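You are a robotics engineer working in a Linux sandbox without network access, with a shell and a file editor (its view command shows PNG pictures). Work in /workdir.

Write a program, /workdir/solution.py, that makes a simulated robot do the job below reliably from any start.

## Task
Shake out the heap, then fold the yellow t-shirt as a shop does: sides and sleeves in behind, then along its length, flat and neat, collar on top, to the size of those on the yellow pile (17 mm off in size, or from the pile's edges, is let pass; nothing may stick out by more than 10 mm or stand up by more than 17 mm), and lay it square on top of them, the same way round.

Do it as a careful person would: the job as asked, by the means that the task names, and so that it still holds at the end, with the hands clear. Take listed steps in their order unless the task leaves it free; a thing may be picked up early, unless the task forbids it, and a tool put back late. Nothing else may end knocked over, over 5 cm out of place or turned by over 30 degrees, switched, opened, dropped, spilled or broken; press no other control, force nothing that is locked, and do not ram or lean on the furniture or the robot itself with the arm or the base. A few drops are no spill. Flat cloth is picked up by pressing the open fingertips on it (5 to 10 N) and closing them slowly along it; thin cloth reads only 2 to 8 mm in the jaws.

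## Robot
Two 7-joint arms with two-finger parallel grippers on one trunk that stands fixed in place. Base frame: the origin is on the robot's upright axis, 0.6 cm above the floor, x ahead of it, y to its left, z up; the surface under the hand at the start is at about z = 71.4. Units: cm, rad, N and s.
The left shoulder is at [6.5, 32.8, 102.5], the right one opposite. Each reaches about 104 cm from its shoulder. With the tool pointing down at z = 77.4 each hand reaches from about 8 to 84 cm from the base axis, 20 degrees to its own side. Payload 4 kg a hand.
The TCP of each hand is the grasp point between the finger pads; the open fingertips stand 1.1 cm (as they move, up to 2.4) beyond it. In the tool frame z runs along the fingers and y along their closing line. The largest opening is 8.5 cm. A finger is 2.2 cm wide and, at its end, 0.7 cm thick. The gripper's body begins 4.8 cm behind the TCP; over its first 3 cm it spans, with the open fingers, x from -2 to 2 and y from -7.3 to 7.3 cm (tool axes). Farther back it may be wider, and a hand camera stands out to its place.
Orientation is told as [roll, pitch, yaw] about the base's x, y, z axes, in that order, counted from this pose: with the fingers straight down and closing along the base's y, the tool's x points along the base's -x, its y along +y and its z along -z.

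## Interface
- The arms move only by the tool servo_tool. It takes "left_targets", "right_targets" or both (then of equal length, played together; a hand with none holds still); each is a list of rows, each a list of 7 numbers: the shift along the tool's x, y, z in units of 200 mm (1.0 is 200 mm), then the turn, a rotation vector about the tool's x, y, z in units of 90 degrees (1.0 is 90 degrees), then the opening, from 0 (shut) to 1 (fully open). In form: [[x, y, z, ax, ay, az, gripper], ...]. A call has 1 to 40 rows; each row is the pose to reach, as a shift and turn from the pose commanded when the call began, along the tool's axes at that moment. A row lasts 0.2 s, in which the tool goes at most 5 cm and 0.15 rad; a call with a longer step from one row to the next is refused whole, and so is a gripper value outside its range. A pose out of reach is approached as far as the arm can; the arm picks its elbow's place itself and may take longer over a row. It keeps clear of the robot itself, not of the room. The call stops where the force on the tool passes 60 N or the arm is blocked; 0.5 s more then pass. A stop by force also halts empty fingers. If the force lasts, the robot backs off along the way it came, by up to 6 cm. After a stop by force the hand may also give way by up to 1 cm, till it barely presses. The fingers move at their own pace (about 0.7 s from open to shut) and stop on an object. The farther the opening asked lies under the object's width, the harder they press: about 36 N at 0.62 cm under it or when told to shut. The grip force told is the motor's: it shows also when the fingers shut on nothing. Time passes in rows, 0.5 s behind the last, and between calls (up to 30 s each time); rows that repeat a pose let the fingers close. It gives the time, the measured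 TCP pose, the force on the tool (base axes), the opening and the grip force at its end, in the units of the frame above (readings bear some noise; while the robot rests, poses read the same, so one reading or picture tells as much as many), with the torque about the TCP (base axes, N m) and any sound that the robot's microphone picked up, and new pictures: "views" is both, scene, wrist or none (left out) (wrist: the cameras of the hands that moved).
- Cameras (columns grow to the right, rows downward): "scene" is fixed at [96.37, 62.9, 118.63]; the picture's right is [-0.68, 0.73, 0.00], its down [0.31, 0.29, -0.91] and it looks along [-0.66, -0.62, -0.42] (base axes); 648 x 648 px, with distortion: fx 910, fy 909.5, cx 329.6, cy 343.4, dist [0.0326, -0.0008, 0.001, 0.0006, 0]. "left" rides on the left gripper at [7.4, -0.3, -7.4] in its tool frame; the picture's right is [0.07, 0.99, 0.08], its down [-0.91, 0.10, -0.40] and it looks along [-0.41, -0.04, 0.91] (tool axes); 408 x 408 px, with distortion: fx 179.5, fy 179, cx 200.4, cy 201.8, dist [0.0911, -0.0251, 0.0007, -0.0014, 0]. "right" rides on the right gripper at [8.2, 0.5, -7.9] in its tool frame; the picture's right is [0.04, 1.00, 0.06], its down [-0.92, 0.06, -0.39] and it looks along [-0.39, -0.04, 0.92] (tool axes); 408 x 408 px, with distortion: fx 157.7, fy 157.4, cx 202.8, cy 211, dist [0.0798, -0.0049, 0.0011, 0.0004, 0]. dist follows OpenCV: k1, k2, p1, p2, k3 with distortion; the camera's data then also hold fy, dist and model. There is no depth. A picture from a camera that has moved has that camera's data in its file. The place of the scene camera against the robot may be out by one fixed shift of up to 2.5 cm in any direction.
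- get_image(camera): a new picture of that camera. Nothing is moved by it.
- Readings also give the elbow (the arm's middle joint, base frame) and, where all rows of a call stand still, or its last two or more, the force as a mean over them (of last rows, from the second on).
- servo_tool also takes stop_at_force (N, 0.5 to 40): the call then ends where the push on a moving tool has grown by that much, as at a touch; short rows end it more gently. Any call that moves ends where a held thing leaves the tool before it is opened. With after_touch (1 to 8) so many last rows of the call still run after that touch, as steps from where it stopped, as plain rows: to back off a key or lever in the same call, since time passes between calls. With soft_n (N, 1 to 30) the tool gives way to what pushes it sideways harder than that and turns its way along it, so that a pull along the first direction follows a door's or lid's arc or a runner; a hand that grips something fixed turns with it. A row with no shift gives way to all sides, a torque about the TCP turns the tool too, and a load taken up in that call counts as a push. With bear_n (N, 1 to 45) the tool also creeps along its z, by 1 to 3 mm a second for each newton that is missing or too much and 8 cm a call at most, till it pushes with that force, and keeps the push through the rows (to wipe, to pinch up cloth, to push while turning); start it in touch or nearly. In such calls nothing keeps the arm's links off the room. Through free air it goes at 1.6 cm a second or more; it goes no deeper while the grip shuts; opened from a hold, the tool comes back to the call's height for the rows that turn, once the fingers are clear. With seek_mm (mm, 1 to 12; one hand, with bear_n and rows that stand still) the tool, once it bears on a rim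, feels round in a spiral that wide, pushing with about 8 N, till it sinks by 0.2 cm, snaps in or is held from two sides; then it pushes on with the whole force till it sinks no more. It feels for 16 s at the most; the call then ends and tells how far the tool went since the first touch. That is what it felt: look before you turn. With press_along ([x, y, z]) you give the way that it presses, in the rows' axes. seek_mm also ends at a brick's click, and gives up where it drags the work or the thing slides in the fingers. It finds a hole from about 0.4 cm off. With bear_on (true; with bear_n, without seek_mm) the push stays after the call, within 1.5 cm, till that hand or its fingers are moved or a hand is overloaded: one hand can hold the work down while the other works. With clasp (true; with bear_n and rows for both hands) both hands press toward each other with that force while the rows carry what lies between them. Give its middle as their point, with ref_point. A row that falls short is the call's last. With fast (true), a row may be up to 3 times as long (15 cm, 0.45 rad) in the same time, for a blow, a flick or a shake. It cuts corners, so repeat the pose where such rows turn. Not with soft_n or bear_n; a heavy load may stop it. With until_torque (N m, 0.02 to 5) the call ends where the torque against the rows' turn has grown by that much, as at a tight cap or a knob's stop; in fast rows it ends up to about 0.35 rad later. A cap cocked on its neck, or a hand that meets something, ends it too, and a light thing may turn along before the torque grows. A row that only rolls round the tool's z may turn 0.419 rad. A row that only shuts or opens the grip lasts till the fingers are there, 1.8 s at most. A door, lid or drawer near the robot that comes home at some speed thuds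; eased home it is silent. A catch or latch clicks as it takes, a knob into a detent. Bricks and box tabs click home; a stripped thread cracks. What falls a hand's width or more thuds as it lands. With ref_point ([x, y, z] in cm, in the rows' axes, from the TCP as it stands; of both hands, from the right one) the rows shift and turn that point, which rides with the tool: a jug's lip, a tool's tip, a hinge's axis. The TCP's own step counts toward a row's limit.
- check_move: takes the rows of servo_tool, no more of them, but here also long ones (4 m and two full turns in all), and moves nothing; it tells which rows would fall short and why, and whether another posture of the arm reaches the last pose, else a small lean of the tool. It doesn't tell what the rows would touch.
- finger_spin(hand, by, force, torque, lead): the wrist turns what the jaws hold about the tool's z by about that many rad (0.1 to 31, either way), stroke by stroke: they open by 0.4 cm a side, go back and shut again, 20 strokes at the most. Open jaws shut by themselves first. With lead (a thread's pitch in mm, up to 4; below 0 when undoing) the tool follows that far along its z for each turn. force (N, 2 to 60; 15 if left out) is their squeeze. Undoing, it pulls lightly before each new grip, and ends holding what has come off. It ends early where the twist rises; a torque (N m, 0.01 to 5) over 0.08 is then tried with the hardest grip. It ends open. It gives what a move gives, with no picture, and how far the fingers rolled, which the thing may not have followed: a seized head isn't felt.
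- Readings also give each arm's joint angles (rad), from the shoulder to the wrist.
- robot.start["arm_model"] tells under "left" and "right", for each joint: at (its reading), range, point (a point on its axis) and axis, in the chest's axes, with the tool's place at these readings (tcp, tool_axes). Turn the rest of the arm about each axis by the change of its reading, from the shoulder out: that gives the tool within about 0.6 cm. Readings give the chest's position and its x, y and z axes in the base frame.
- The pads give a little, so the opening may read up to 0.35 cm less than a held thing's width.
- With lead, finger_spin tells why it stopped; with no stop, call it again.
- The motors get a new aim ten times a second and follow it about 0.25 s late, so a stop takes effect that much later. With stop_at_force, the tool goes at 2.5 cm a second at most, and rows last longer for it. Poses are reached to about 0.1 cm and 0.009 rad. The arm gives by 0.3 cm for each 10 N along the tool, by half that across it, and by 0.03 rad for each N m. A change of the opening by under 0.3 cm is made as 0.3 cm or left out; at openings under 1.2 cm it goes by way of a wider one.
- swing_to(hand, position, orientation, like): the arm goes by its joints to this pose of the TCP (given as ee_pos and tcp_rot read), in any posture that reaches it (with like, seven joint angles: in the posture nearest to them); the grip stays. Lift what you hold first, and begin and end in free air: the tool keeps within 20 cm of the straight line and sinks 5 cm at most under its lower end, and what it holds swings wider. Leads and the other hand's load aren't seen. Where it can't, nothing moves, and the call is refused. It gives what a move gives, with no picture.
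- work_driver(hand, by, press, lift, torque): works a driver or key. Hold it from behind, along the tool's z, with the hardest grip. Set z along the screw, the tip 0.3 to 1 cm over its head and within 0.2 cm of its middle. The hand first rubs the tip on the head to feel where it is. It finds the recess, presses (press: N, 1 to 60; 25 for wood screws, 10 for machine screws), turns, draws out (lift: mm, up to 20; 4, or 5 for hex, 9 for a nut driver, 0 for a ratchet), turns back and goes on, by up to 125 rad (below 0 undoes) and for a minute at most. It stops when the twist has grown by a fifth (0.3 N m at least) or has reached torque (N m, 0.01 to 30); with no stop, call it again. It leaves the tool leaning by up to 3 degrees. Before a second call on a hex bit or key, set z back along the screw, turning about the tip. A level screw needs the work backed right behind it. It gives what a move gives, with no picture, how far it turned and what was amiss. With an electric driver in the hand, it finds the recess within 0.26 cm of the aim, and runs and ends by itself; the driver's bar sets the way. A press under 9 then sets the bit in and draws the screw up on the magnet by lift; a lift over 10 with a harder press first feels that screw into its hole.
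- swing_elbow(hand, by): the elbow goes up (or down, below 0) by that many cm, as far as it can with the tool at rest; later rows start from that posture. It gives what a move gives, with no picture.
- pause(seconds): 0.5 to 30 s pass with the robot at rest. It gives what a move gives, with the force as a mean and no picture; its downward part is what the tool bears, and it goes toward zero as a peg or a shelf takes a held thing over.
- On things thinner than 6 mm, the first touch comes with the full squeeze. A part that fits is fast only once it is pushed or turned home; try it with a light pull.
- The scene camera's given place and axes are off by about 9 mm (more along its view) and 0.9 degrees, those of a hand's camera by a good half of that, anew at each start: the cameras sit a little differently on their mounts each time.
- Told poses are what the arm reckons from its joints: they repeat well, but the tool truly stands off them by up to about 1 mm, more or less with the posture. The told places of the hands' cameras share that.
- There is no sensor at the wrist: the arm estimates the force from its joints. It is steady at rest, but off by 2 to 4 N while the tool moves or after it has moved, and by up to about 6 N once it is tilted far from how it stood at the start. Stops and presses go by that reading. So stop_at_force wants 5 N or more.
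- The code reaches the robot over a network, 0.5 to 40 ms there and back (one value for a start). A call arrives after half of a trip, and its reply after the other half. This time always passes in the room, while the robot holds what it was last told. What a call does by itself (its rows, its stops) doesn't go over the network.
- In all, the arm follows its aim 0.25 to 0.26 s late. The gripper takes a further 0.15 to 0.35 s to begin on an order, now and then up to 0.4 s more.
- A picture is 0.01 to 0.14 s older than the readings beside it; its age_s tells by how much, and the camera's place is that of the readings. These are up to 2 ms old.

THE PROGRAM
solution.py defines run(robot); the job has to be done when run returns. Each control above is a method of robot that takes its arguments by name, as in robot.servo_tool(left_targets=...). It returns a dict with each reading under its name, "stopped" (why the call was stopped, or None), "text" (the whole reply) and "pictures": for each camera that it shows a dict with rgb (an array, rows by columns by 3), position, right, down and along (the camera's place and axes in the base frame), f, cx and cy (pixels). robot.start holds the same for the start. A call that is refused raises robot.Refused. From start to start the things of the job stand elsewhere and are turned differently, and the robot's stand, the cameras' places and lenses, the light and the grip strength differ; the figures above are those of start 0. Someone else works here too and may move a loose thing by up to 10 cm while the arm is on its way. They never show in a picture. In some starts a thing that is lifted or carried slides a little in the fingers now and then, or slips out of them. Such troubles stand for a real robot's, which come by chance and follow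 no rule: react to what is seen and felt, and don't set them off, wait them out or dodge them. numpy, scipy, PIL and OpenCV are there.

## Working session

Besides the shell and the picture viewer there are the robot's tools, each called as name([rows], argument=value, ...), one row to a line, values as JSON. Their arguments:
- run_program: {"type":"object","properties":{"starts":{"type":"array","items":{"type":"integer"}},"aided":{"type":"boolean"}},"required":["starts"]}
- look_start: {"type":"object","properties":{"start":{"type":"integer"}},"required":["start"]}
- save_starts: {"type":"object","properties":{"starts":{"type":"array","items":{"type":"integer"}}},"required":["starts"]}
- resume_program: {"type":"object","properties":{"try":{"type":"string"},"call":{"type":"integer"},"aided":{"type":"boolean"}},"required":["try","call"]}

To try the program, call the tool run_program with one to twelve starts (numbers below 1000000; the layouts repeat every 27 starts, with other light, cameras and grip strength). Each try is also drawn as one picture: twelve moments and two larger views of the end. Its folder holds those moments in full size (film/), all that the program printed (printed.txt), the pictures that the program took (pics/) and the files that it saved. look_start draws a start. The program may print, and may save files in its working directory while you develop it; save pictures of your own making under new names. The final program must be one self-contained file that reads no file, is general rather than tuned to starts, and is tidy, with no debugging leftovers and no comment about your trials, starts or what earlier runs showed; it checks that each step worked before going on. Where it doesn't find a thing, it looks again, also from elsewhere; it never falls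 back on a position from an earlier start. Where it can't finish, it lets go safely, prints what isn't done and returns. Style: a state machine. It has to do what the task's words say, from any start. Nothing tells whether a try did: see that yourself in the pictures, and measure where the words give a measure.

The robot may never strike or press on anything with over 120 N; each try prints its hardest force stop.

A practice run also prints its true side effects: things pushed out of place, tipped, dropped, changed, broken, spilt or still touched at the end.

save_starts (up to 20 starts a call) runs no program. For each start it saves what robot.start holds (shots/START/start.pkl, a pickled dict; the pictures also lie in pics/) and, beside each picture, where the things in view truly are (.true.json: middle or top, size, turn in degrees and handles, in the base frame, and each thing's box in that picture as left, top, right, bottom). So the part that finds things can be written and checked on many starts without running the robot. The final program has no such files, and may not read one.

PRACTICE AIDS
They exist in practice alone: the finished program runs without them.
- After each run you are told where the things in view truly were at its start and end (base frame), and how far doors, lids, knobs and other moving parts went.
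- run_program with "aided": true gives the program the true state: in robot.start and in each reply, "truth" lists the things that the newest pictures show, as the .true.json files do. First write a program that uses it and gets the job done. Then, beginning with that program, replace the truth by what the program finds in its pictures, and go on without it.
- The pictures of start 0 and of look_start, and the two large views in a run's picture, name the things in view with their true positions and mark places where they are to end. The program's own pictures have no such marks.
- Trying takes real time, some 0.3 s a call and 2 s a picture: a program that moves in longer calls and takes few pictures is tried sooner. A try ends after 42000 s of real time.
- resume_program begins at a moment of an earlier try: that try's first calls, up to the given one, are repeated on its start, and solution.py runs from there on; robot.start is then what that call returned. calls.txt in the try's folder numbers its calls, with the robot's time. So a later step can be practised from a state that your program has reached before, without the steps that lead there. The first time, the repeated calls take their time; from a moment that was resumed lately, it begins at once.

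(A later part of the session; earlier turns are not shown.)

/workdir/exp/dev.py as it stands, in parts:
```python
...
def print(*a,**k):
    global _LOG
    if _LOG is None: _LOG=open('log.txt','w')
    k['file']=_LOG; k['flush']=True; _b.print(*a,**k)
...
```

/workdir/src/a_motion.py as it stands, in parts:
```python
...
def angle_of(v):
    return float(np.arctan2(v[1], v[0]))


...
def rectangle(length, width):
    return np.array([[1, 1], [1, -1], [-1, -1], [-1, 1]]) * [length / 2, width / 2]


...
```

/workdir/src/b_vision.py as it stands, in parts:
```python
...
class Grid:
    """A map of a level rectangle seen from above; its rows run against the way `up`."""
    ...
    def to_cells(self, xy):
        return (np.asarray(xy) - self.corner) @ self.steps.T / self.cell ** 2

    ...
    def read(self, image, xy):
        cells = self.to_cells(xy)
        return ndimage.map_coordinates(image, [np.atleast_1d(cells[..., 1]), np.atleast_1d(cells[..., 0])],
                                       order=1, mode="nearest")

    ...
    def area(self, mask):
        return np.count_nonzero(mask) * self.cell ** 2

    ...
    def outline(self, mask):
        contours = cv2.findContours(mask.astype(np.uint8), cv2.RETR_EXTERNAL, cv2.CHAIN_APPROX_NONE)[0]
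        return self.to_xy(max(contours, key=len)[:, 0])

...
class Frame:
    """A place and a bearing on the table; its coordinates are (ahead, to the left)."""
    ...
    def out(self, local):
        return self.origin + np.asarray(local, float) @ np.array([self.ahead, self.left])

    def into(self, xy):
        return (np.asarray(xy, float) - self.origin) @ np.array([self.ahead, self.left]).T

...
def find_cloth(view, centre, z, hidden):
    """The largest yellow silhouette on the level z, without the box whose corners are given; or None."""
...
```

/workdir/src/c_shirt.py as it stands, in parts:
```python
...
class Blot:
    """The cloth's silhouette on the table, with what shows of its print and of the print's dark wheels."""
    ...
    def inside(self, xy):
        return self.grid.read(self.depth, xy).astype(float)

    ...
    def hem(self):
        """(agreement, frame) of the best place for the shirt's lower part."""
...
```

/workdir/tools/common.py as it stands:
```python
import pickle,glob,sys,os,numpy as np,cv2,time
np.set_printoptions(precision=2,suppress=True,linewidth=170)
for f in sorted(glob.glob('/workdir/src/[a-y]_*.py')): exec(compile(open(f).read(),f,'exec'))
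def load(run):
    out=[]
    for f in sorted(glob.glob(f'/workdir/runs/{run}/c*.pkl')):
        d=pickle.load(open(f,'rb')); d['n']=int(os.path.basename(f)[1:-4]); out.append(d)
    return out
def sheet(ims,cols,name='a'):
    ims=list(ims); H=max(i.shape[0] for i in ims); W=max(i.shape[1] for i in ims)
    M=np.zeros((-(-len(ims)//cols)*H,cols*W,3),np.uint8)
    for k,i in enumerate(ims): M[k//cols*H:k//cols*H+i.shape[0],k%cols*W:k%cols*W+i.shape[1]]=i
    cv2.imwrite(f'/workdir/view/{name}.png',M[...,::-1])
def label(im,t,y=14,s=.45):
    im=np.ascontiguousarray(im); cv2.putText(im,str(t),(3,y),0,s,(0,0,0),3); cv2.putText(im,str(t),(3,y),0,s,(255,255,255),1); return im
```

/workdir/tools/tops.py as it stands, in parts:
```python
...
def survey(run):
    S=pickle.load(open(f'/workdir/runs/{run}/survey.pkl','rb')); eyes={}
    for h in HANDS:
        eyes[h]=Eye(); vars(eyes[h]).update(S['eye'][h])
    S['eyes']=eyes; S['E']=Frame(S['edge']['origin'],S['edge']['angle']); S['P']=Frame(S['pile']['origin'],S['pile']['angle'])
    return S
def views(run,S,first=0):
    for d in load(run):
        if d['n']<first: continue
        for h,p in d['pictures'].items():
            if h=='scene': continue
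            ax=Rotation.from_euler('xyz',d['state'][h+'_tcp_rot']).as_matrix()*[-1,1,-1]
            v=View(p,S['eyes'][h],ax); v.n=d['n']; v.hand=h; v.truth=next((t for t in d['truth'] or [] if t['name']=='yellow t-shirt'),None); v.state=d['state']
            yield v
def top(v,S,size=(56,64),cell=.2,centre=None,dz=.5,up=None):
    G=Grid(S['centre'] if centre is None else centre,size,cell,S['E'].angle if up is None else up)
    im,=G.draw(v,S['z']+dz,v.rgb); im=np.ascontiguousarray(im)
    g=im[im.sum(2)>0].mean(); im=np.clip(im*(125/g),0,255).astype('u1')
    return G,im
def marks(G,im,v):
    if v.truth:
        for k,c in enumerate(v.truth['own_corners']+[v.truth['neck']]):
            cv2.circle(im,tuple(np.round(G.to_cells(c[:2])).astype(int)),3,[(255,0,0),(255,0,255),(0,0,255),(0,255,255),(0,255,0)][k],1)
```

View /workdir/view/a.png

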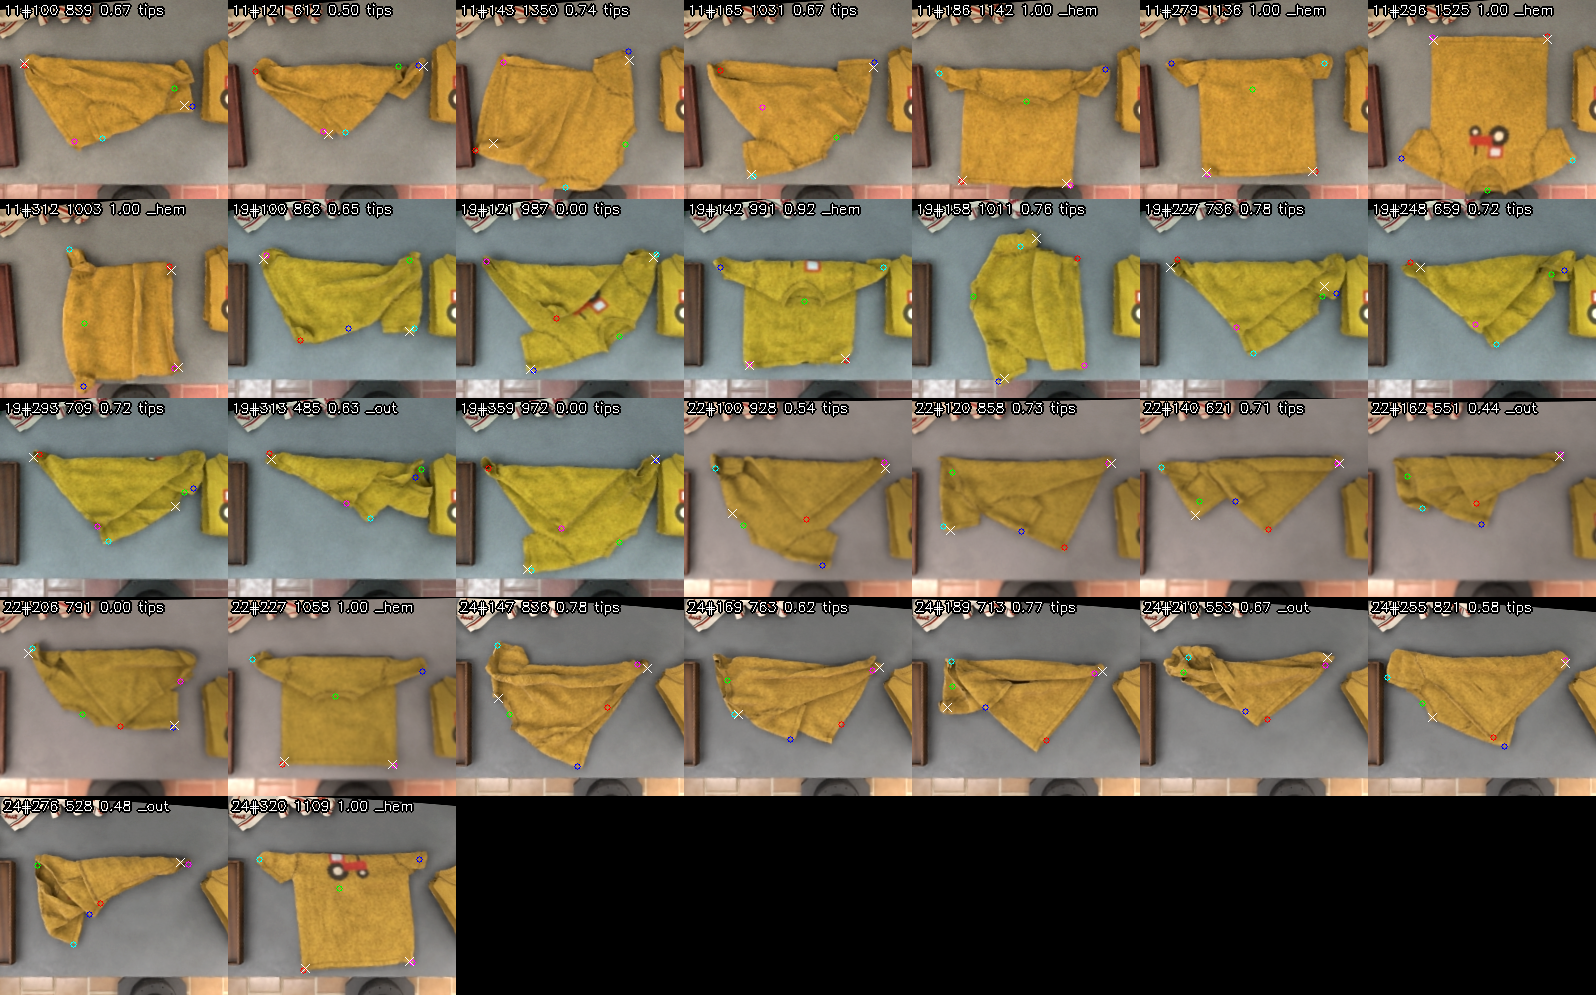

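```bash
cd /workdir && cat > tools/diagset.py <<'E'
exec(open('/workdir/tools/tops.py').read())
import re
D=[]
for f in sorted(glob.glob('/workdir/runs/0*/log.txt')):
    run=f.split('/')[-2]
    txt=open(f).read()
    if 'STATE spread' not in txt or not os.path.exists(f[:-7]+'survey.pkl'): continue
    S=survey(run); VV={v.n:v for v in views(run,S,50)}
    for m in re.finditer(r'STATE spread \d+((?:(?!STATE).)*?)STATE sort_out (\d+)',txt,re.S):
        n=int(m[2]); ks=[k for k in VV if n<k<n+5]
        if not ks or not os.path.exists(f[:-7]+f's{n:03d}.pkl'): continue
        v=VV[ks[0]]; laid=pickle.load(open(f[:-7]+f's{n:03d}.pkl','rb'))['laid']
        if not v.truth: continue
        pile=np.c_[np.tile(S['P'].out(rectangle(24,20)),(2,1)),[S['z']]*4+[S['pile_z']]*4]
        B=find_cloth(v,S['centre'],S['z']+.3,pile); a=B.hem()[0]
        G,im=top(v,S,(48,66),.3,S['centre']-4*S['E'].ahead); marks(G,im,v)
        D.append(dict(name=f'{run[1:3]}_{run[9:]}#{v.n}',laid=laid,mask=B.mask,inked=B.inked,wheels=B.wheels,centre=S['centre'],E=(S['E'].origin,S['E'].angle),hem=a,im=im,truth=np.array(v.truth['own_corners']+[v.truth['neck']])))
pickle.dump(D,open('/tmp/diag.pkl','wb')); print(len(D),sum(d['hem']<.87 for d in D))
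E
python3 tools/diagset.py
cat > /tmp/pol.py <<'E'
exec(open('/workdir/tools/common.py').read())
D=[d for d in pickle.load(open('/tmp/diag.pkl','rb')) if d['hem']<.87]; T=[]
for d in D:
    B=Blot(Grid(d['centre'],(84,84),.2),d['mask'],d['inked'],d['wheels']); E=Frame(*d['E']); l,r=d['laid']
    F=Frame((l+r)/2,angle_of(l-r)-np.pi/2); o=F.into(B.outline); w=np.linalg.norm(l-r)
    low=B.outline[o[:,0].argmin()]; ends=[B.outline[(s*o[:,1]+.6*o[:,0]).argmax()] for s in(1,-1)]
    blunt=[B.grid.area(B.mask&(np.linalg.norm(B.grid.points-e,axis=2)<10)) for e in ends]
    def nm(p):
        k=np.linalg.norm(d['truth'][:,:2]-p,axis=1); return ''.join('HHSSN'[i] for i in np.argsort(k) if k[i]<(5,5,9,9,7)[i]) or '-'
    print(d['name'].ljust(10),'w %.0f area %4.0f'%(w,B.area),'low',nm(low).ljust(3),'%.0f'%-o[:,0].min(),*['| %s d %.0f b %.0f'%(nm(e).ljust(2),np.linalg.norm(e-low),b) for e,b in sorted(zip(ends,blunt),key=lambda t:t[1])])
    G=Grid(d['centre']-4*E.ahead,(48,66),.3,E.angle); im=d['im'].copy()
    for p in [low]+ends: cv2.drawMarker(im,tuple(np.round(G.to_cells(p)).astype(int)),(255,255,255),cv2.MARKER_TILTED_CROSS,8)
    T.append(label(im,d['name']+' %.0f'%w))
sheet(T[:48],8); sheet(T[48:],8,'b')
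E
python3 /tmp/pol.py
```

```text
136 96
13_0#97    w 42 area  972 low S   28 | H  d 33 b 66 | S  d 48 b 73
13_0#141   w 41 area 1093 low S   32 | S  d 49 b 77 | H  d 36 b 79
13_1#96    w 38 area  817 low S   27 | H  d 31 b 56 | S  d 46 b 69
13_12#96   w 41 area  982 low H   25 | N  d 44 b 66 | H  d 30 b 77
13_12#188  w 41 area  899 low S   25 | H  d 30 b 74 | S  d 45 b 79
13_14#120  w 47 area  892 low S   28 | H  d 33 b 44 | S  d 45 b 70
13_2#95    w 35 area  787 low S   27 | -  d 36 b 76 | H  d 34 b 80
13_20#101  w 43 area  827 low S   23 | S  d 45 b 67 | H  d 25 b 77
13_26#94   w 37 area  739 low HS  23 | H  d 31 b 42 | S  d 36 b 89
13_26#139  w 40 area 1049 low S   31 | H  d 34 b 51 | S  d 49 b 78
13_3#97    w 47 area  569 low H   18 | S  d 30 b 50 | SH d 31 b 84
13_4#99    w 42 area  714 low -   24 | NS d 37 b 72 | -  d 31 b 73
13_4#136   w 47 area  791 low S   24 | -  d 32 b 56 | S  d 36 b 73
13_8#95    w 42 area  912 low H   25 | H  d 29 b 69 | N  d 44 b 80
13_8#154   w 42 area 1103 low S   32 | H  d 35 b 75 | S  d 49 b 86
13_8#173   w 42 area  838 low H   23 | H  d 27 b 67 | N  d 43 b 79
13_8#192   w 42 area  672 low H   26 | -  d 45 b 47 | H  d 28 b 70
13_8#212   w 42 area  760 low H   22 | N  d 41 b 59 | H  d 28 b 64
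13_9#96    w 46 area  836 low S   22 | S  d 47 b 50 | H  d 25 b 74
13_9#150   w 46 area 1049 low S   32 | H  d 35 b 58 | S  d 47 b 82
13_9#169   w 36 area 1358 low S   35 | S  d 41 b 84 | H  d 42 b 103
18_0#99    w 42 area  973 low S   28 | H  d 35 b 78 | S  d 45 b 86
18_1#100   w 37 area  803 low S   25 | H  d 33 b 61 | S  d 38 b 80
18_1#146   w 39 area  841 low S   26 | H  d 33 b 62 | S  d 41 b 70
18_1#192   w 40 area  855 low S   29 | H  d 34 b 64 | S  d 44 b 65
18_1#285   w 39 area  881 low S   28 | H  d 31 b 57 | S  d 45 b 67
18_10#100  w 48 area  861 low S   24 | H  d 30 b 75 | S  d 43 b 78
18_13#100  w 44 area  835 low H   20 | N  d 40 b 63 | H  d 27 b 73
18_13#145  w 44 area  895 low H   21 | N  d 39 b 63 | H  d 28 b 77
18_13#191  w 44 area  756 low H   22 | H  d 30 b 61 | N  d 40 b 62
18_14#99   w 47 area 1136 low S   31 | H  d 34 b 77 | S  d 48 b 81
18_17#102  w 42 area  760 low S   25 | H  d 30 b 37 | S  d 40 b 77
18_17#212  w 42 area  708 low HS  21 | H  d 29 b 57 | -  d 37 b 74
18_17#233  w 42 area  917 low S   28 | H  d 33 b 40 | S  d 47 b 74
18_20#104  w 42 area  777 low S   22 | S  d 41 b 77 | H  d 27 b 78
18_20#150  w 42 area  759 low SH  23 | H  d 32 b 61 | -  d 36 b 87
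18_20#171  w 41 area  933 low S   30 | H  d 34 b 54 | S  d 47 b 63
18_20#265  w 42 area  900 low S   24 | H  d 29 b 66 | S  d 42 b 88
18_21#99   w 38 area  917 low S   31 | H  d 35 b 43 | S  d 45 b 65
18_21#217  w 39 area  664 low HS  23 | H  d 31 b 54 | N  d 38 b 66
18_3#100   w 49 area  873 low S   25 | H  d 33 b 72 | S  d 41 b 75
18_3#199   w 49 area  711 low S   20 | -  d 35 b 85 | -  d 30 b 95
18_3#222   w 43 area 1035 low S   29 | N  d 32 b 67 | H  d 44 b 110
18_3#244   w 49 area  853 low H   23 | H  d 29 b 57 | N  d 41 b 80
18_5#161   w 48 area 1055 low S   31 | H  d 35 b 45 | S  d 50 b 72
18_7#129   w 48 area  692 low -   17 | N  d 40 b 57 | H  d 22 b 83
18_7#150   w 44 area  892 low -   26 | H  d 29 b 73 | N  d 40 b 100
18_7#178   w 51 area  996 low S   28 | S  d 48 b 53 | H  d 32 b 70
19_11#100  w 39 area  839 low HS  23 | H  d 30 b 76 | -  d 39 b 95
19_11#121  w 40 area  612 low HS  20 | S  d 35 b 54 | H  d 29 b 74
19_11#143  w 38 area 1350 low S   35 | S  d 42 b 82 | H  d 43 b 103
19_11#165  w 41 area 1031 low S   31 | H  d 34 b 74 | S  d 47 b 76
19_15#101  w 36 area  589 low HS  19 | H  d 28 b 70 | S  d 34 b 76
19_15#310  w 34 area  722 low SS  21 | N  d 28 b 69 | H  d 36 b 102
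19_15#331  w 33 area 1013 low S   27 | H  d 48 b 70 | N  d 28 b 83
19_15#352  w 41 area  960 low S   30 | H  d 34 b 43 | S  d 47 b 78
19_16#100  w 50 area 1042 low S   29 | H  d 32 b 66 | S  d 44 b 92
19_16#184  w 51 area  911 low S   26 | S  d 44 b 69 | H  d 34 b 73
19_16#372  w 33 area  892 low S   30 | -  d 33 b 75 | S  d 46 b 84
19_18#227  w 38 area  794 low S   25 | -  d 33 b 60 | -  d 37 b 83
19_18#247  w 38 area  841 low -   25 | -  d 30 b 55 | N  d 42 b 82
19_18#320  w 39 area  949 low S   31 | S  d 45 b 61 | H  d 35 b 70
19_18#342  w 40 area  857 low H   27 | H  d 32 b 39 | N  d 43 b 71
19_19#100  w 36 area  866 low H   23 | N  d 39 b 70 | H  d 29 b 79
19_19#121  w 40 area  987 low S   31 | H  d 35 b 55 | S  d 48 b 76
19_19#227  w 40 area  736 low S   26 | H  d 33 b 51 | -  d 37 b 64
19_19#248  w 37 area  659 low S   23 | H  d 34 b 44 | S  d 34 b 60
19_19#293  w 40 area  709 low SH  23 | H  d 32 b 47 | -  d 36 b 70
19_19#313  w 35 area  485 low S   16 | H  d 33 b 47 | NS d 23 b 79
19_19#359  w 41 area  972 low S   31 | H  d 34 b 43 | S  d 48 b 51
19_22#100  w 43 area  928 low S   29 | S  d 45 b 61 | H  d 34 b 61
19_22#120  w 43 area  858 low H   24 | H  d 29 b 53 | N  d 43 b 75
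19_22#140  w 44 area  621 low H   19 | H  d 30 b 48 | S  d 36 b 56
19_22#162  w 44 area  551 low S   17 | H  d 29 b 42 | N  d 31 b 80
19_22#206  w 44 area  791 low S   19 | S  d 40 b 59 | -  d 24 b 79
19_23#98   w 43 area  834 low S   22 | N  d 29 b 71 | -  d 38 b 81
19_23#129  w 42 area  718 low S   23 | N  d 32 b 66 | HH d 36 b 77
19_23#149  w 45 area  640 low S   20 | N  d 32 b 60 | H  d 30 b 67
19_23#206  w 43 area  739 low S   20 | N  d 29 b 72 | H  d 34 b 99
19_23#225  w 42 area 1079 low S   28 | -  d 44 b 78 | N  d 33 b 80
19_23#251  w 45 area  900 low -   24 | -  d 31 b 73 | N  d 41 b 79
19_23#272  w 47 area  992 low S   31 | S  d 45 b 78 | -  d 35 b 83
19_24#147  w 38 area  836 low S   29 | H  d 35 b 51 | S  d 42 b 87
19_24#169  w 39 area  763 low -   23 | H  d 26 b 56 | -  d 40 b 68
19_24#189  w 38 area  713 low H   25 | H  d 30 b 51 | S  d 35 b 87
19_24#210  w 39 area  553 low HS  18 | H  d 29 b 56 | NS d 32 b 78
19_24#255  w 39 area  821 low SH  23 | H  d 31 b 68 | S  d 41 b 93
19_24#276  w 38 area  528 low S   23 | H  d 41 b 36 | N  d 26 b 76
19_25#100  w 45 area 1026 low S   31 | H  d 35 b 62 | S  d 47 b 69
19_31#150  w 39 area  817 low HS  26 | H  d 31 b 64 | -  d 41 b 68
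19_31#170  w 39 area  909 low S   30 | H  d 35 b 45 | S  d 48 b 50
19_35#174  w 39 area  714 low SH  23 | H  d 33 b 58 | -  d 34 b 71
19_35#196  w 37 area 1050 low H   28 | N  d 45 b 84 | H  d 31 b 84
19_35#217  w 42 area  949 low S   31 | S  d 48 b 58 | H  d 34 b 59
19_35#402  w 39 area 1076 low S   30 | S  d 45 b 77 | H  d 36 b 84
19_36#100  w 43 area  814 low S   20 | S  d 43 b 53 | H  d 25 b 78
```

View /workdir/view/a.png

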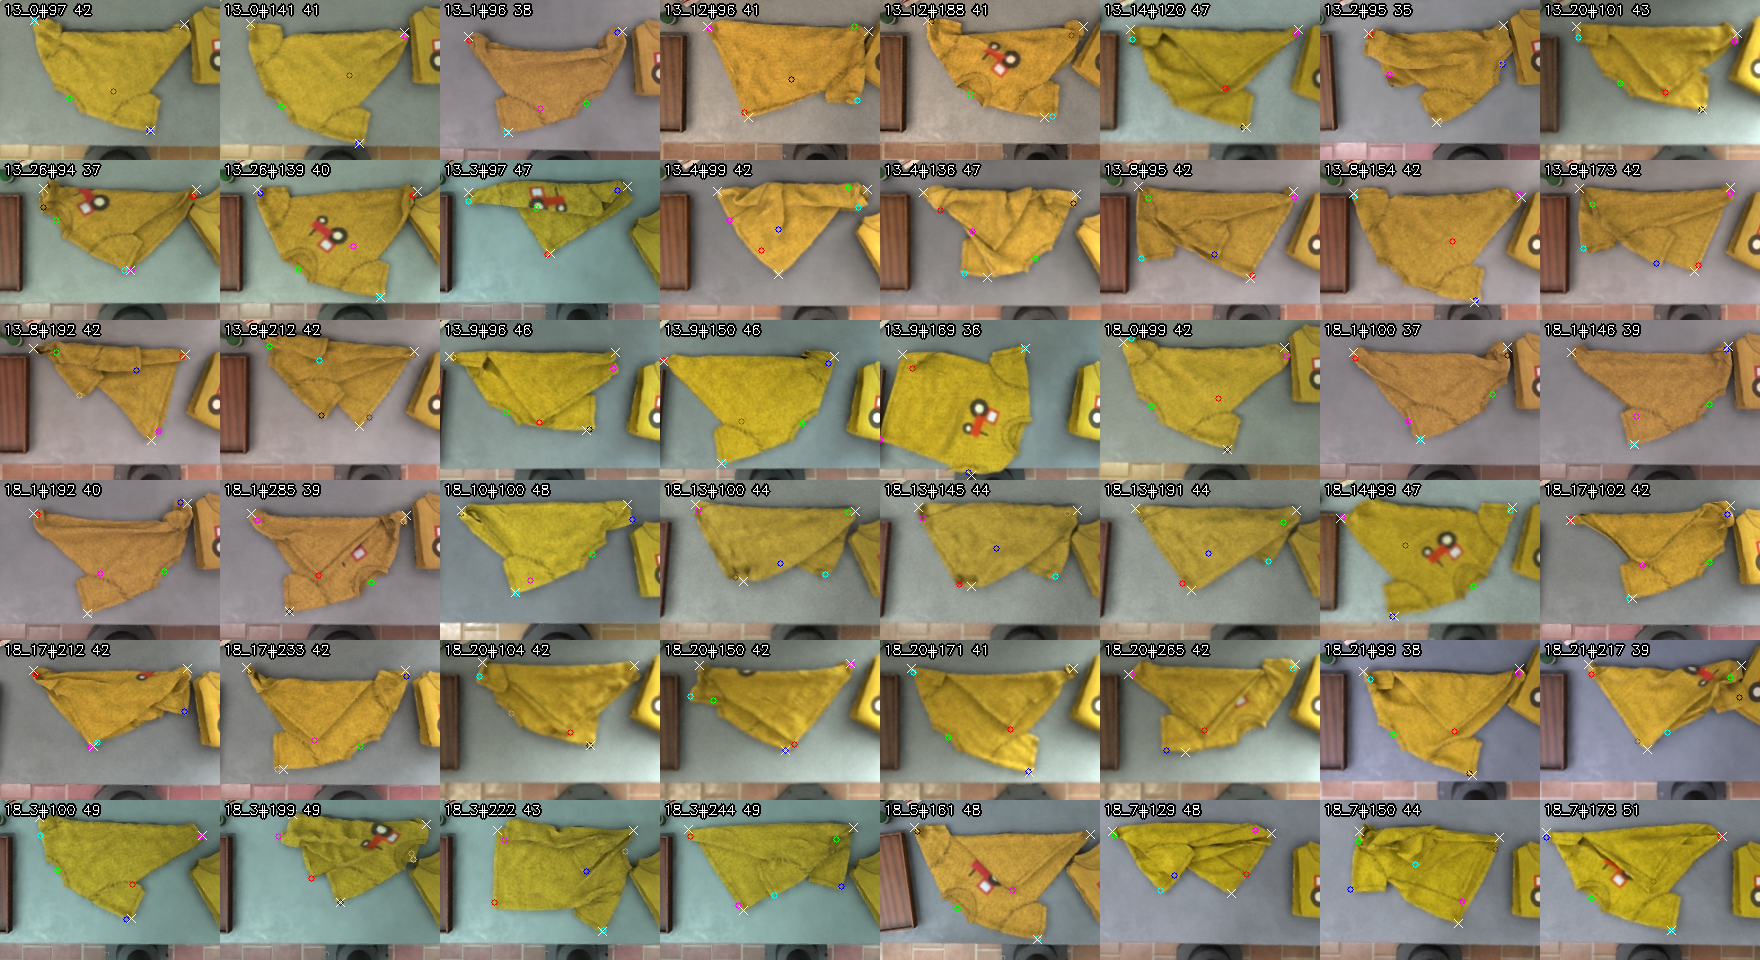

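View /workdir/view/b.png

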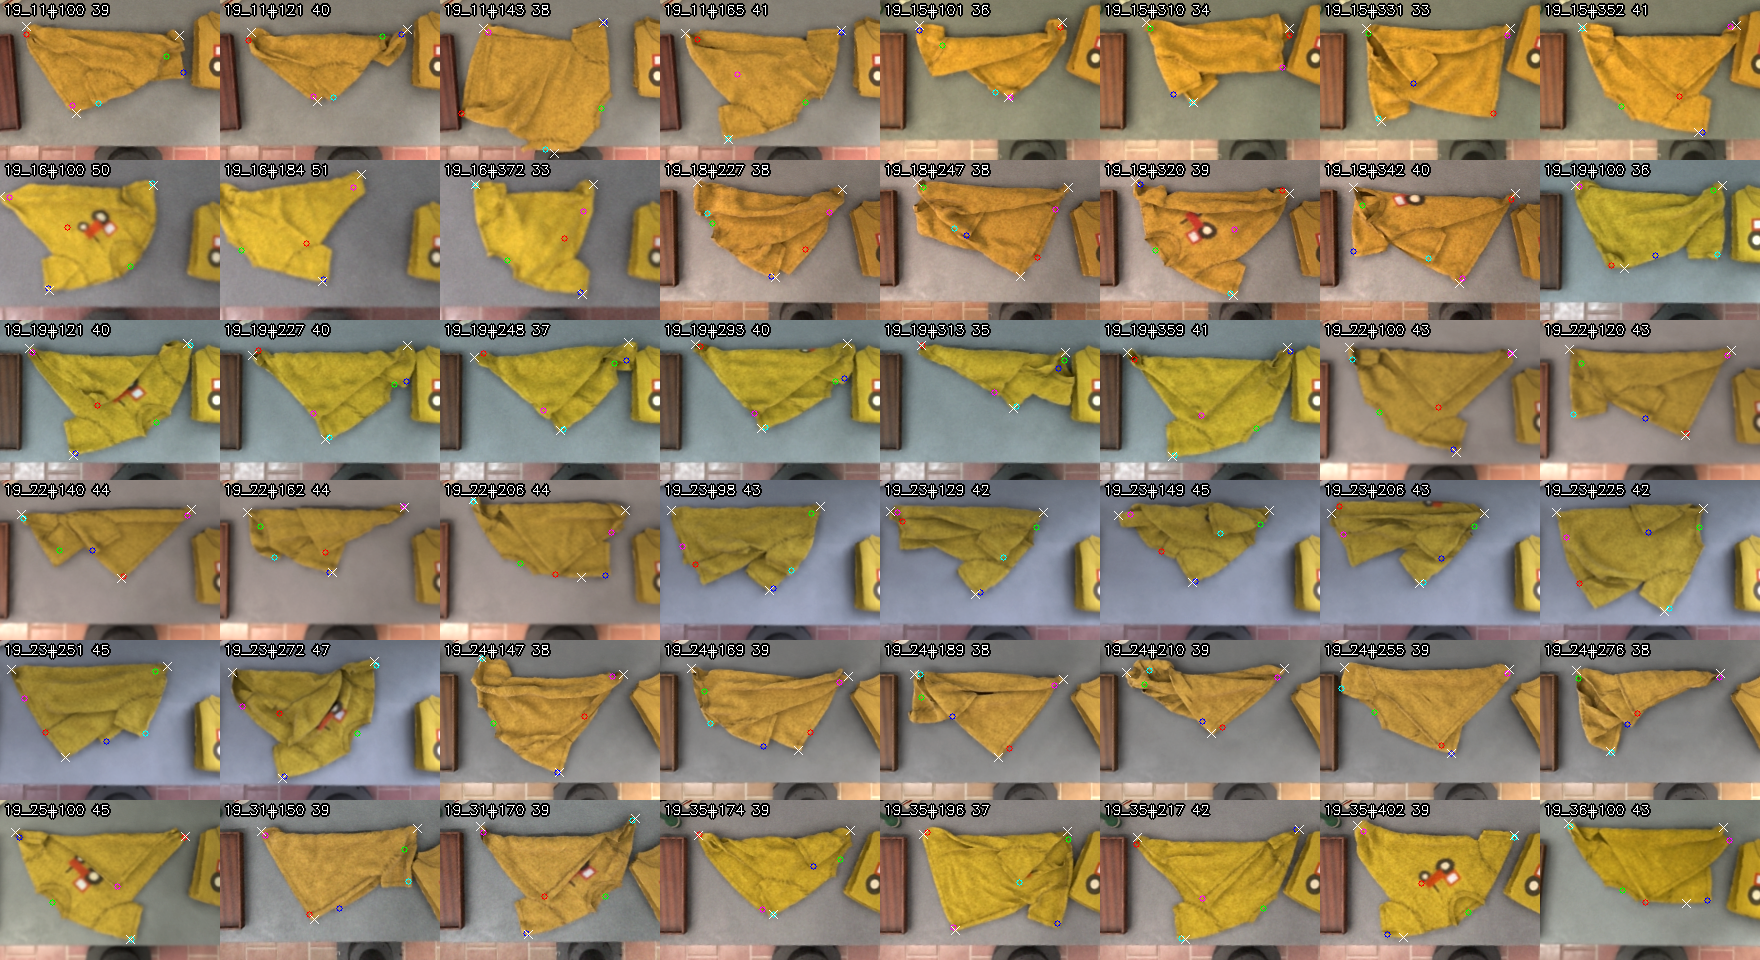

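```bash
cd /workdir && cat > /tmp/pol2.py <<'E'
exec(open('/workdir/tools/common.py').read())
from collections import Counter
D=[d for d in pickle.load(open('/tmp/diag.pkl','rb')) if d['hem']<.87]; T=[]; R=[]
for d in D:
    B=Blot(Grid(d['centre'],(84,84),.2),d['mask'],d['inked'],d['wheels']); E=Frame(*d['E']); l,r=d['laid']
    F=Frame((l+r)/2,angle_of(l-r)-np.pi/2); o=F.into(B.outline); w=np.linalg.norm(l-r)
    ends=[B.outline[(s*o[:,1]+o[:,0]).argmax()] for s in(1,-1)]
    def nm(p):
        k=np.linalg.norm(d['truth'][:,:2]-p,axis=1); return ''.join('HHSSN'[i] for i in np.argsort(k) if k[i]<(6.5,6.5,7,7,7)[i]) or '-'
    tips=B.tips(2.5)
    hems=[(np.abs(B.inside(np.linspace(e,t,30)[3:-2])).max(),np.linalg.norm(t-e),e,t) for e in ends for t in tips if 25<np.linalg.norm(t-e)<34 and F.into(t)[0]<-15]
    hem=min(hems,key=lambda h:h[0]) if hems else (9,0,l,l)
    lows=B.outline[o[:,0]<o[:,0].min()+2.5]
    far=max(((np.linalg.norm(t-e),e,t) for e in ends for t in lows),key=lambda f:f[0])
    R.append((hem[0],hem[1],nm(hem[2])+'/'+nm(hem[3]),far[0],nm(far[1])+'/'+nm(far[2]),B.area,d['name']))
for r in sorted(R): print('%.1f %.1f %-6s  %.0f %-6s %.0f %s'%r)
E
python3 /tmp/pol2.py | column -c 180
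```

```text
bash: column: command not found
Exception ignored on flushing sys.stdout:
BrokenPipeError: [Errno 32] Broken pipe
```

```bash
cd /workdir && python3 /tmp/pol2.py | pr -3 -t -w 150
```

```text
0.3 29.2 H/H	 44 N/H	   858 19_22#120	  2.1 29.0 S/N	   48 S/S    996 18_7#178	    3.2 25.1 H/-     50 S/S    1103 13_8#154
0.4 29.3 H/H	 45 N/H	   982 13_12#96		  2.2 26.5 H/-	   45 S/S    949 19_18#320	    3.2 33.9 H/S     50 S/S    1049 13_26#139
0.6 29.3 H/H	 42 N/H	   853 18_3#244		  2.3 27.0 S/N	   45 S/S    928 19_22#100	    3.3 27.4 S/N     45 S/S    911 19_16#184
0.7 27.3 H/H	 48 H/S	   1013 19_15#331	  2.3 27.0 H/H	   42 N/H    866 19_19#100	    3.3 33.2 H/S     48 S/S    960 19_15#352
0.8 33.8 H/S	 36 H/S	   659 19_19#248	  2.3 32.1 H/SH	   37 -/HS   759 18_20#150	    3.3 33.8 H/S     48 S/S    1031 19_11#165
0.9 27.1 H/H	 46 H/-	   1358 13_9#169	  2.4 25.5 H/-	   46 S/S    917 18_21#99	    3.3 29.1 H/SH    35 H/-    551 19_22#162
0.9 29.6 H/H	 40 N/H	   756 18_13#191	  2.4 27.4 S/N	   41 S/S    791 13_4#136	    3.4 27.1 H/S     47 S/S    900 18_20#265
0.9 28.1 H/H	 42 N/H	   760 13_8#212		  2.4 29.7 H/H	   44 N/H    912 13_8#95	    3.4 30.3 H/S     47 S/S    817 13_1#96
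1.0 30.5 H/H	 42 -/H	   817 19_31#150	  2.5 26.3 S/N	   46 S/S    827 13_20#101	    3.5 31.8 N/S     38 HH/S   718 19_23#129
1.0 29.7 H/H	 37 S/H	   621 19_22#140	  2.5 26.5 H/S	   41 S/S    777 18_20#104	    3.5 30.2 H/H     40 -/H    839 19_11#100
1.1 30.6 H/H	 36 S/H	   713 19_24#189	  2.5 29.4 -/S	   39 -/S    794 19_18#227	    3.5 33.3 H/S     36 H/S    787 13_2#95
1.2 27.8 H/H	 47 H/-	   1350 19_11#143	  2.5 30.6 -/-	   44 -/S    1079 19_23#225	    3.6 28.2 S/N     45 S/S    992 19_23#272
1.3 28.7 H/-	 41 N/H	   892 18_7#150		  2.6 31.9 N/S	   44 H/S    1035 18_3#222	    3.7 28.5 S/N     46 S/S    881 18_1#285
1.3 31.9 H/H	 43 N/H	   857 19_18#342	  2.6 31.3 H/HS	   37 -/HS   739 13_26#94	    3.7 30.9 S/HN    48 S/S    814 19_36#100
1.4 32.3 H/SH	 37 -/SH   709 19_19#293	  2.6 28.1 S/N	   47 S/S    1049 13_9#150	    3.7 27.0 S/N     45 S/S    855 18_1#192
1.6 31.0 -/-	 41 N/-	   900 19_23#251	  2.7 25.1 H/H	   42 S/S    841 18_1#146	    4.0 28.0 N/SS    40 -/SS   722 19_15#310
1.6 31.0 H/H	 39 N/H	   664 18_21#217	  2.7 25.3 H/-	   48 S/S    909 19_31#170	    4.0 29.5 N/S     42 N/H    834 19_23#98
1.7 28.5 H/HS	 37 -/HS   708 18_17#212	  2.7 29.1 N/S	   36 H/SS   739 19_23#206	    4.1 28.9 S/NH    47 S/S    791 19_22#206
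1.7 31.2 H/H	 49 H/S	   1050 19_35#196	  2.7 30.9 S/N	   49 S/S    949 19_35#217	    4.1 31.5 H/S     49 S/S    917 18_17#233
1.8 28.6 H/H	 45 -/H	   672 13_8#192		  2.8 33.0 -/S	   46 S/S    892 19_16#372	    4.2 27.3 H/HS    36 S/H    589 19_15#101
1.8 29.2 H/HS	 33 S/HS   553 19_24#210	  2.8 26.5 H/-	   49 S/S    1093 13_0#141	    4.3 30.3 S/N     48 S/S    987 19_19#121
1.9 27.0 H/H	 41 -/H	   763 19_24#169	  2.8 29.0 H/S	   43 S/S    861 18_10#100	    4.3 29.5 -/S     36 -/S    711 18_3#199
1.9 30.3 H/SH	 42 -/SH   821 19_24#255	  2.8 28.8 H/S	   48 S/S    899 13_12#188	    4.3 28.8 H/HS    37 S/H    612 19_11#121
1.9 29.5 H/S	 33 H/S	   640 19_23#149	  2.8 29.2 S/N	   48 S/S    1026 19_25#100	    4.6 32.9 H/S     49 S/S    1136 18_14#99
1.9 26.0 S/N	 45 S/S	   892 13_14#120	  2.9 32.7 S/N	   50 S/S    1055 18_5#161	    4.7 29.7 S/H     32 S/H    569 13_3#97
2.0 33.8 H/S	 37 -/S	   736 19_19#227	  2.9 25.4 H/-	   48 S/S    972 19_19#359	    4.9 31.5 H/S     45 S/S    1042 19_16#100
2.0 30.8 H/SH	 44 H/S	   528 19_24#276	  2.9 32.9 H/SH	   37 -/HS   714 19_35#174	    6.6 29.0 H/S     42 S/S    760 18_17#102
2.1 32.5 H/SH	 39 S/SH   803 18_1#100		  2.9 25.7 H/-	   49 S/S    1076 19_35#402	    9.0 0.0 H/H	    45 H/S    835 18_13#100
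2.1 29.0 S/NH	 48 S/S	   836 13_9#96		  2.9 31.2 -/-	   37 NS/H   714 13_4#99	    9.0 0.0 H/H	    46 H/S    895 18_13#145
2.1 33.4 H/S	 47 H/-	   485 19_19#313	  3.0 25.4 H/-	   46 S/S    973 18_0#99	    9.0 0.0 N/N	    41 N/H    692 18_7#129
2.1 30.5 -/-	 42 N/-	   841 19_18#247	  3.0 28.6 S/N	   47 S/S    933 18_20#171	    9.0 0.0 S/S	    41 S/S    873 18_3#100
2.1 27.5 H/H	 43 N/H	   838 13_8#173		  3.0 32.8 H/S	   48 S/S    972 13_0#97	    9.0 0.0 S/S	    42 S/S    836 19_24#147
```

```bash
cd /workdir && python3 tools/both.py 019 16:150-162 19:148-159 23:320-332 25:138-139w 31:222-223w 18:115-116w 11:312-313w; grep -n "STATE lift_by_hem 140" -A26 runs/019_start16/log.txt | grep -v "truth\|scene" | cut -c1-220
```

```text
198:STATE lift_by_hem 140
199-PLAN 0.95 20 ('right', array([46.93, -4.62, 72.85, -0.44,  0.24, -0.07]), array([0.98, 0.26, 0.39]), array([1.06, 0.28, 0.31])) ('left', array([75.93, -2.41, 72.9 ,  0.08,  0.3 ,  0.06]), array([ 0.98,  0.1 , -0.02])
200-PLAN 1.03 20 ('right', array([83.95, -3.73, 73.16, -2.06,  0.23,  0.5 ]), array([-0.56,  0.33,  1.01]), array([0.61, 0.16, 0.01])) ('left', array([82.7 , 26.56, 72.85, -0.75,  0.16, -0.2 ]), array([-0.56,  0.62, -0.3
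201-SIDEWAYS -1.5 True
202-   #141 servo_tool l9 r9 {'fast': True} t=250.7 real=1874 | l [82.23, 27.23, 90.48] F[-0.5, 0.2, -0.2] o=3.72 | r [83.28, -4.95, 89.91] F[0.4, -1.0, -0.6] o=3.72
203-   #142 servo_tool l6 r6  t=252.4 real=1878 | l [82.18, 27.34, 75.38] F[-1.4, -0.8, 1.4] o=3.72 | r [83.12, -5.24, 75.23] F[1.2, -0.6, 1.3] o=3.72
204-   #143 servo_tool r5 l5 {'bear_n': 8} t=253.9 real=1889 | l [82.29, 27.26, 75.15] F[-2.7, 0.6, 6.5] o=3.76 | r [83.46, -4.96, 75.08] F[-1.9, -2.7, 6.3] o=3.76
205-   #144 servo_tool r5 l5  t=261.0 real=1978 | l [81.43, 26.12, 75.34] F[-1.4, 0.0, 8.6] o=0.32 | r [82.16, -4.13, 75.25] F[0.3, -1.1, 7.4] o=0.16
208-MISSED ['right']
209-   #146 servo_tool r1  t=263.4 real=2009 | r [82.19, -4.1, 75.21] F[0.4, -0.3, 1.7] o=2.04
210-   #147 servo_tool r1  t=264.8 real=2027 | r [82.1, -4.23, 76.98] F[0.3, -1.1, -0.2] o=2.04
211-   #148 servo_tool r4  t=266.1 real=2043 | r [82.93, -4.92, 75.39] F[-0.6, 0.2, 0.9] o=4.44
212-   #149 servo_tool r5 {'bear_n': 8} t=267.7 real=2061 | r [83.21, -4.42, 75.05] F[-1.5, -3.0, 7.2] o=4.48
213-   #150 servo_tool r5  t=270.0 real=2091 | r [81.83, -3.49, 75.3] F[1.1, -1.3, 8.7] o=0.2
216-   #152 servo_tool l19 r19 {'fast': True} t=275.6 real=2161 | l [44.2, 21.01, 122.73] F[-1.2, -0.4, 0.1] o=0.32 | r [73.03, 21.79, 122.69] F[-0.5, -1.4, -1.1] o=0.2
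219-   #154 servo_tool l18 r18  t=284.3 real=2274 | l [47.08, -2.58, 75.71] F[-1.0, -0.6, 1.1] o=0.32 | r [75.35, -0.5, 75.59] F[0.9, 0.2, 2.0] o=0.2
222-   #156 servo_tool l1 r1  t=285.5 real=2288 | l [47.08, -2.57, 75.71] F[-1.2, -0.7, 1.0] o=2.52 | r [75.36, -0.54, 75.49] F[1.1, 0.1, 3.2] o=2.48
223-   #157 servo_tool l5 r5  t=287.1 real=2305 | l [45.83, -4.08, 79.66] F[-0.7, -0.3, -0.1] o=2.52 | r [76.76, -1.87, 79.39] F[0.7, 0.5, -0.2] o=2.48
```

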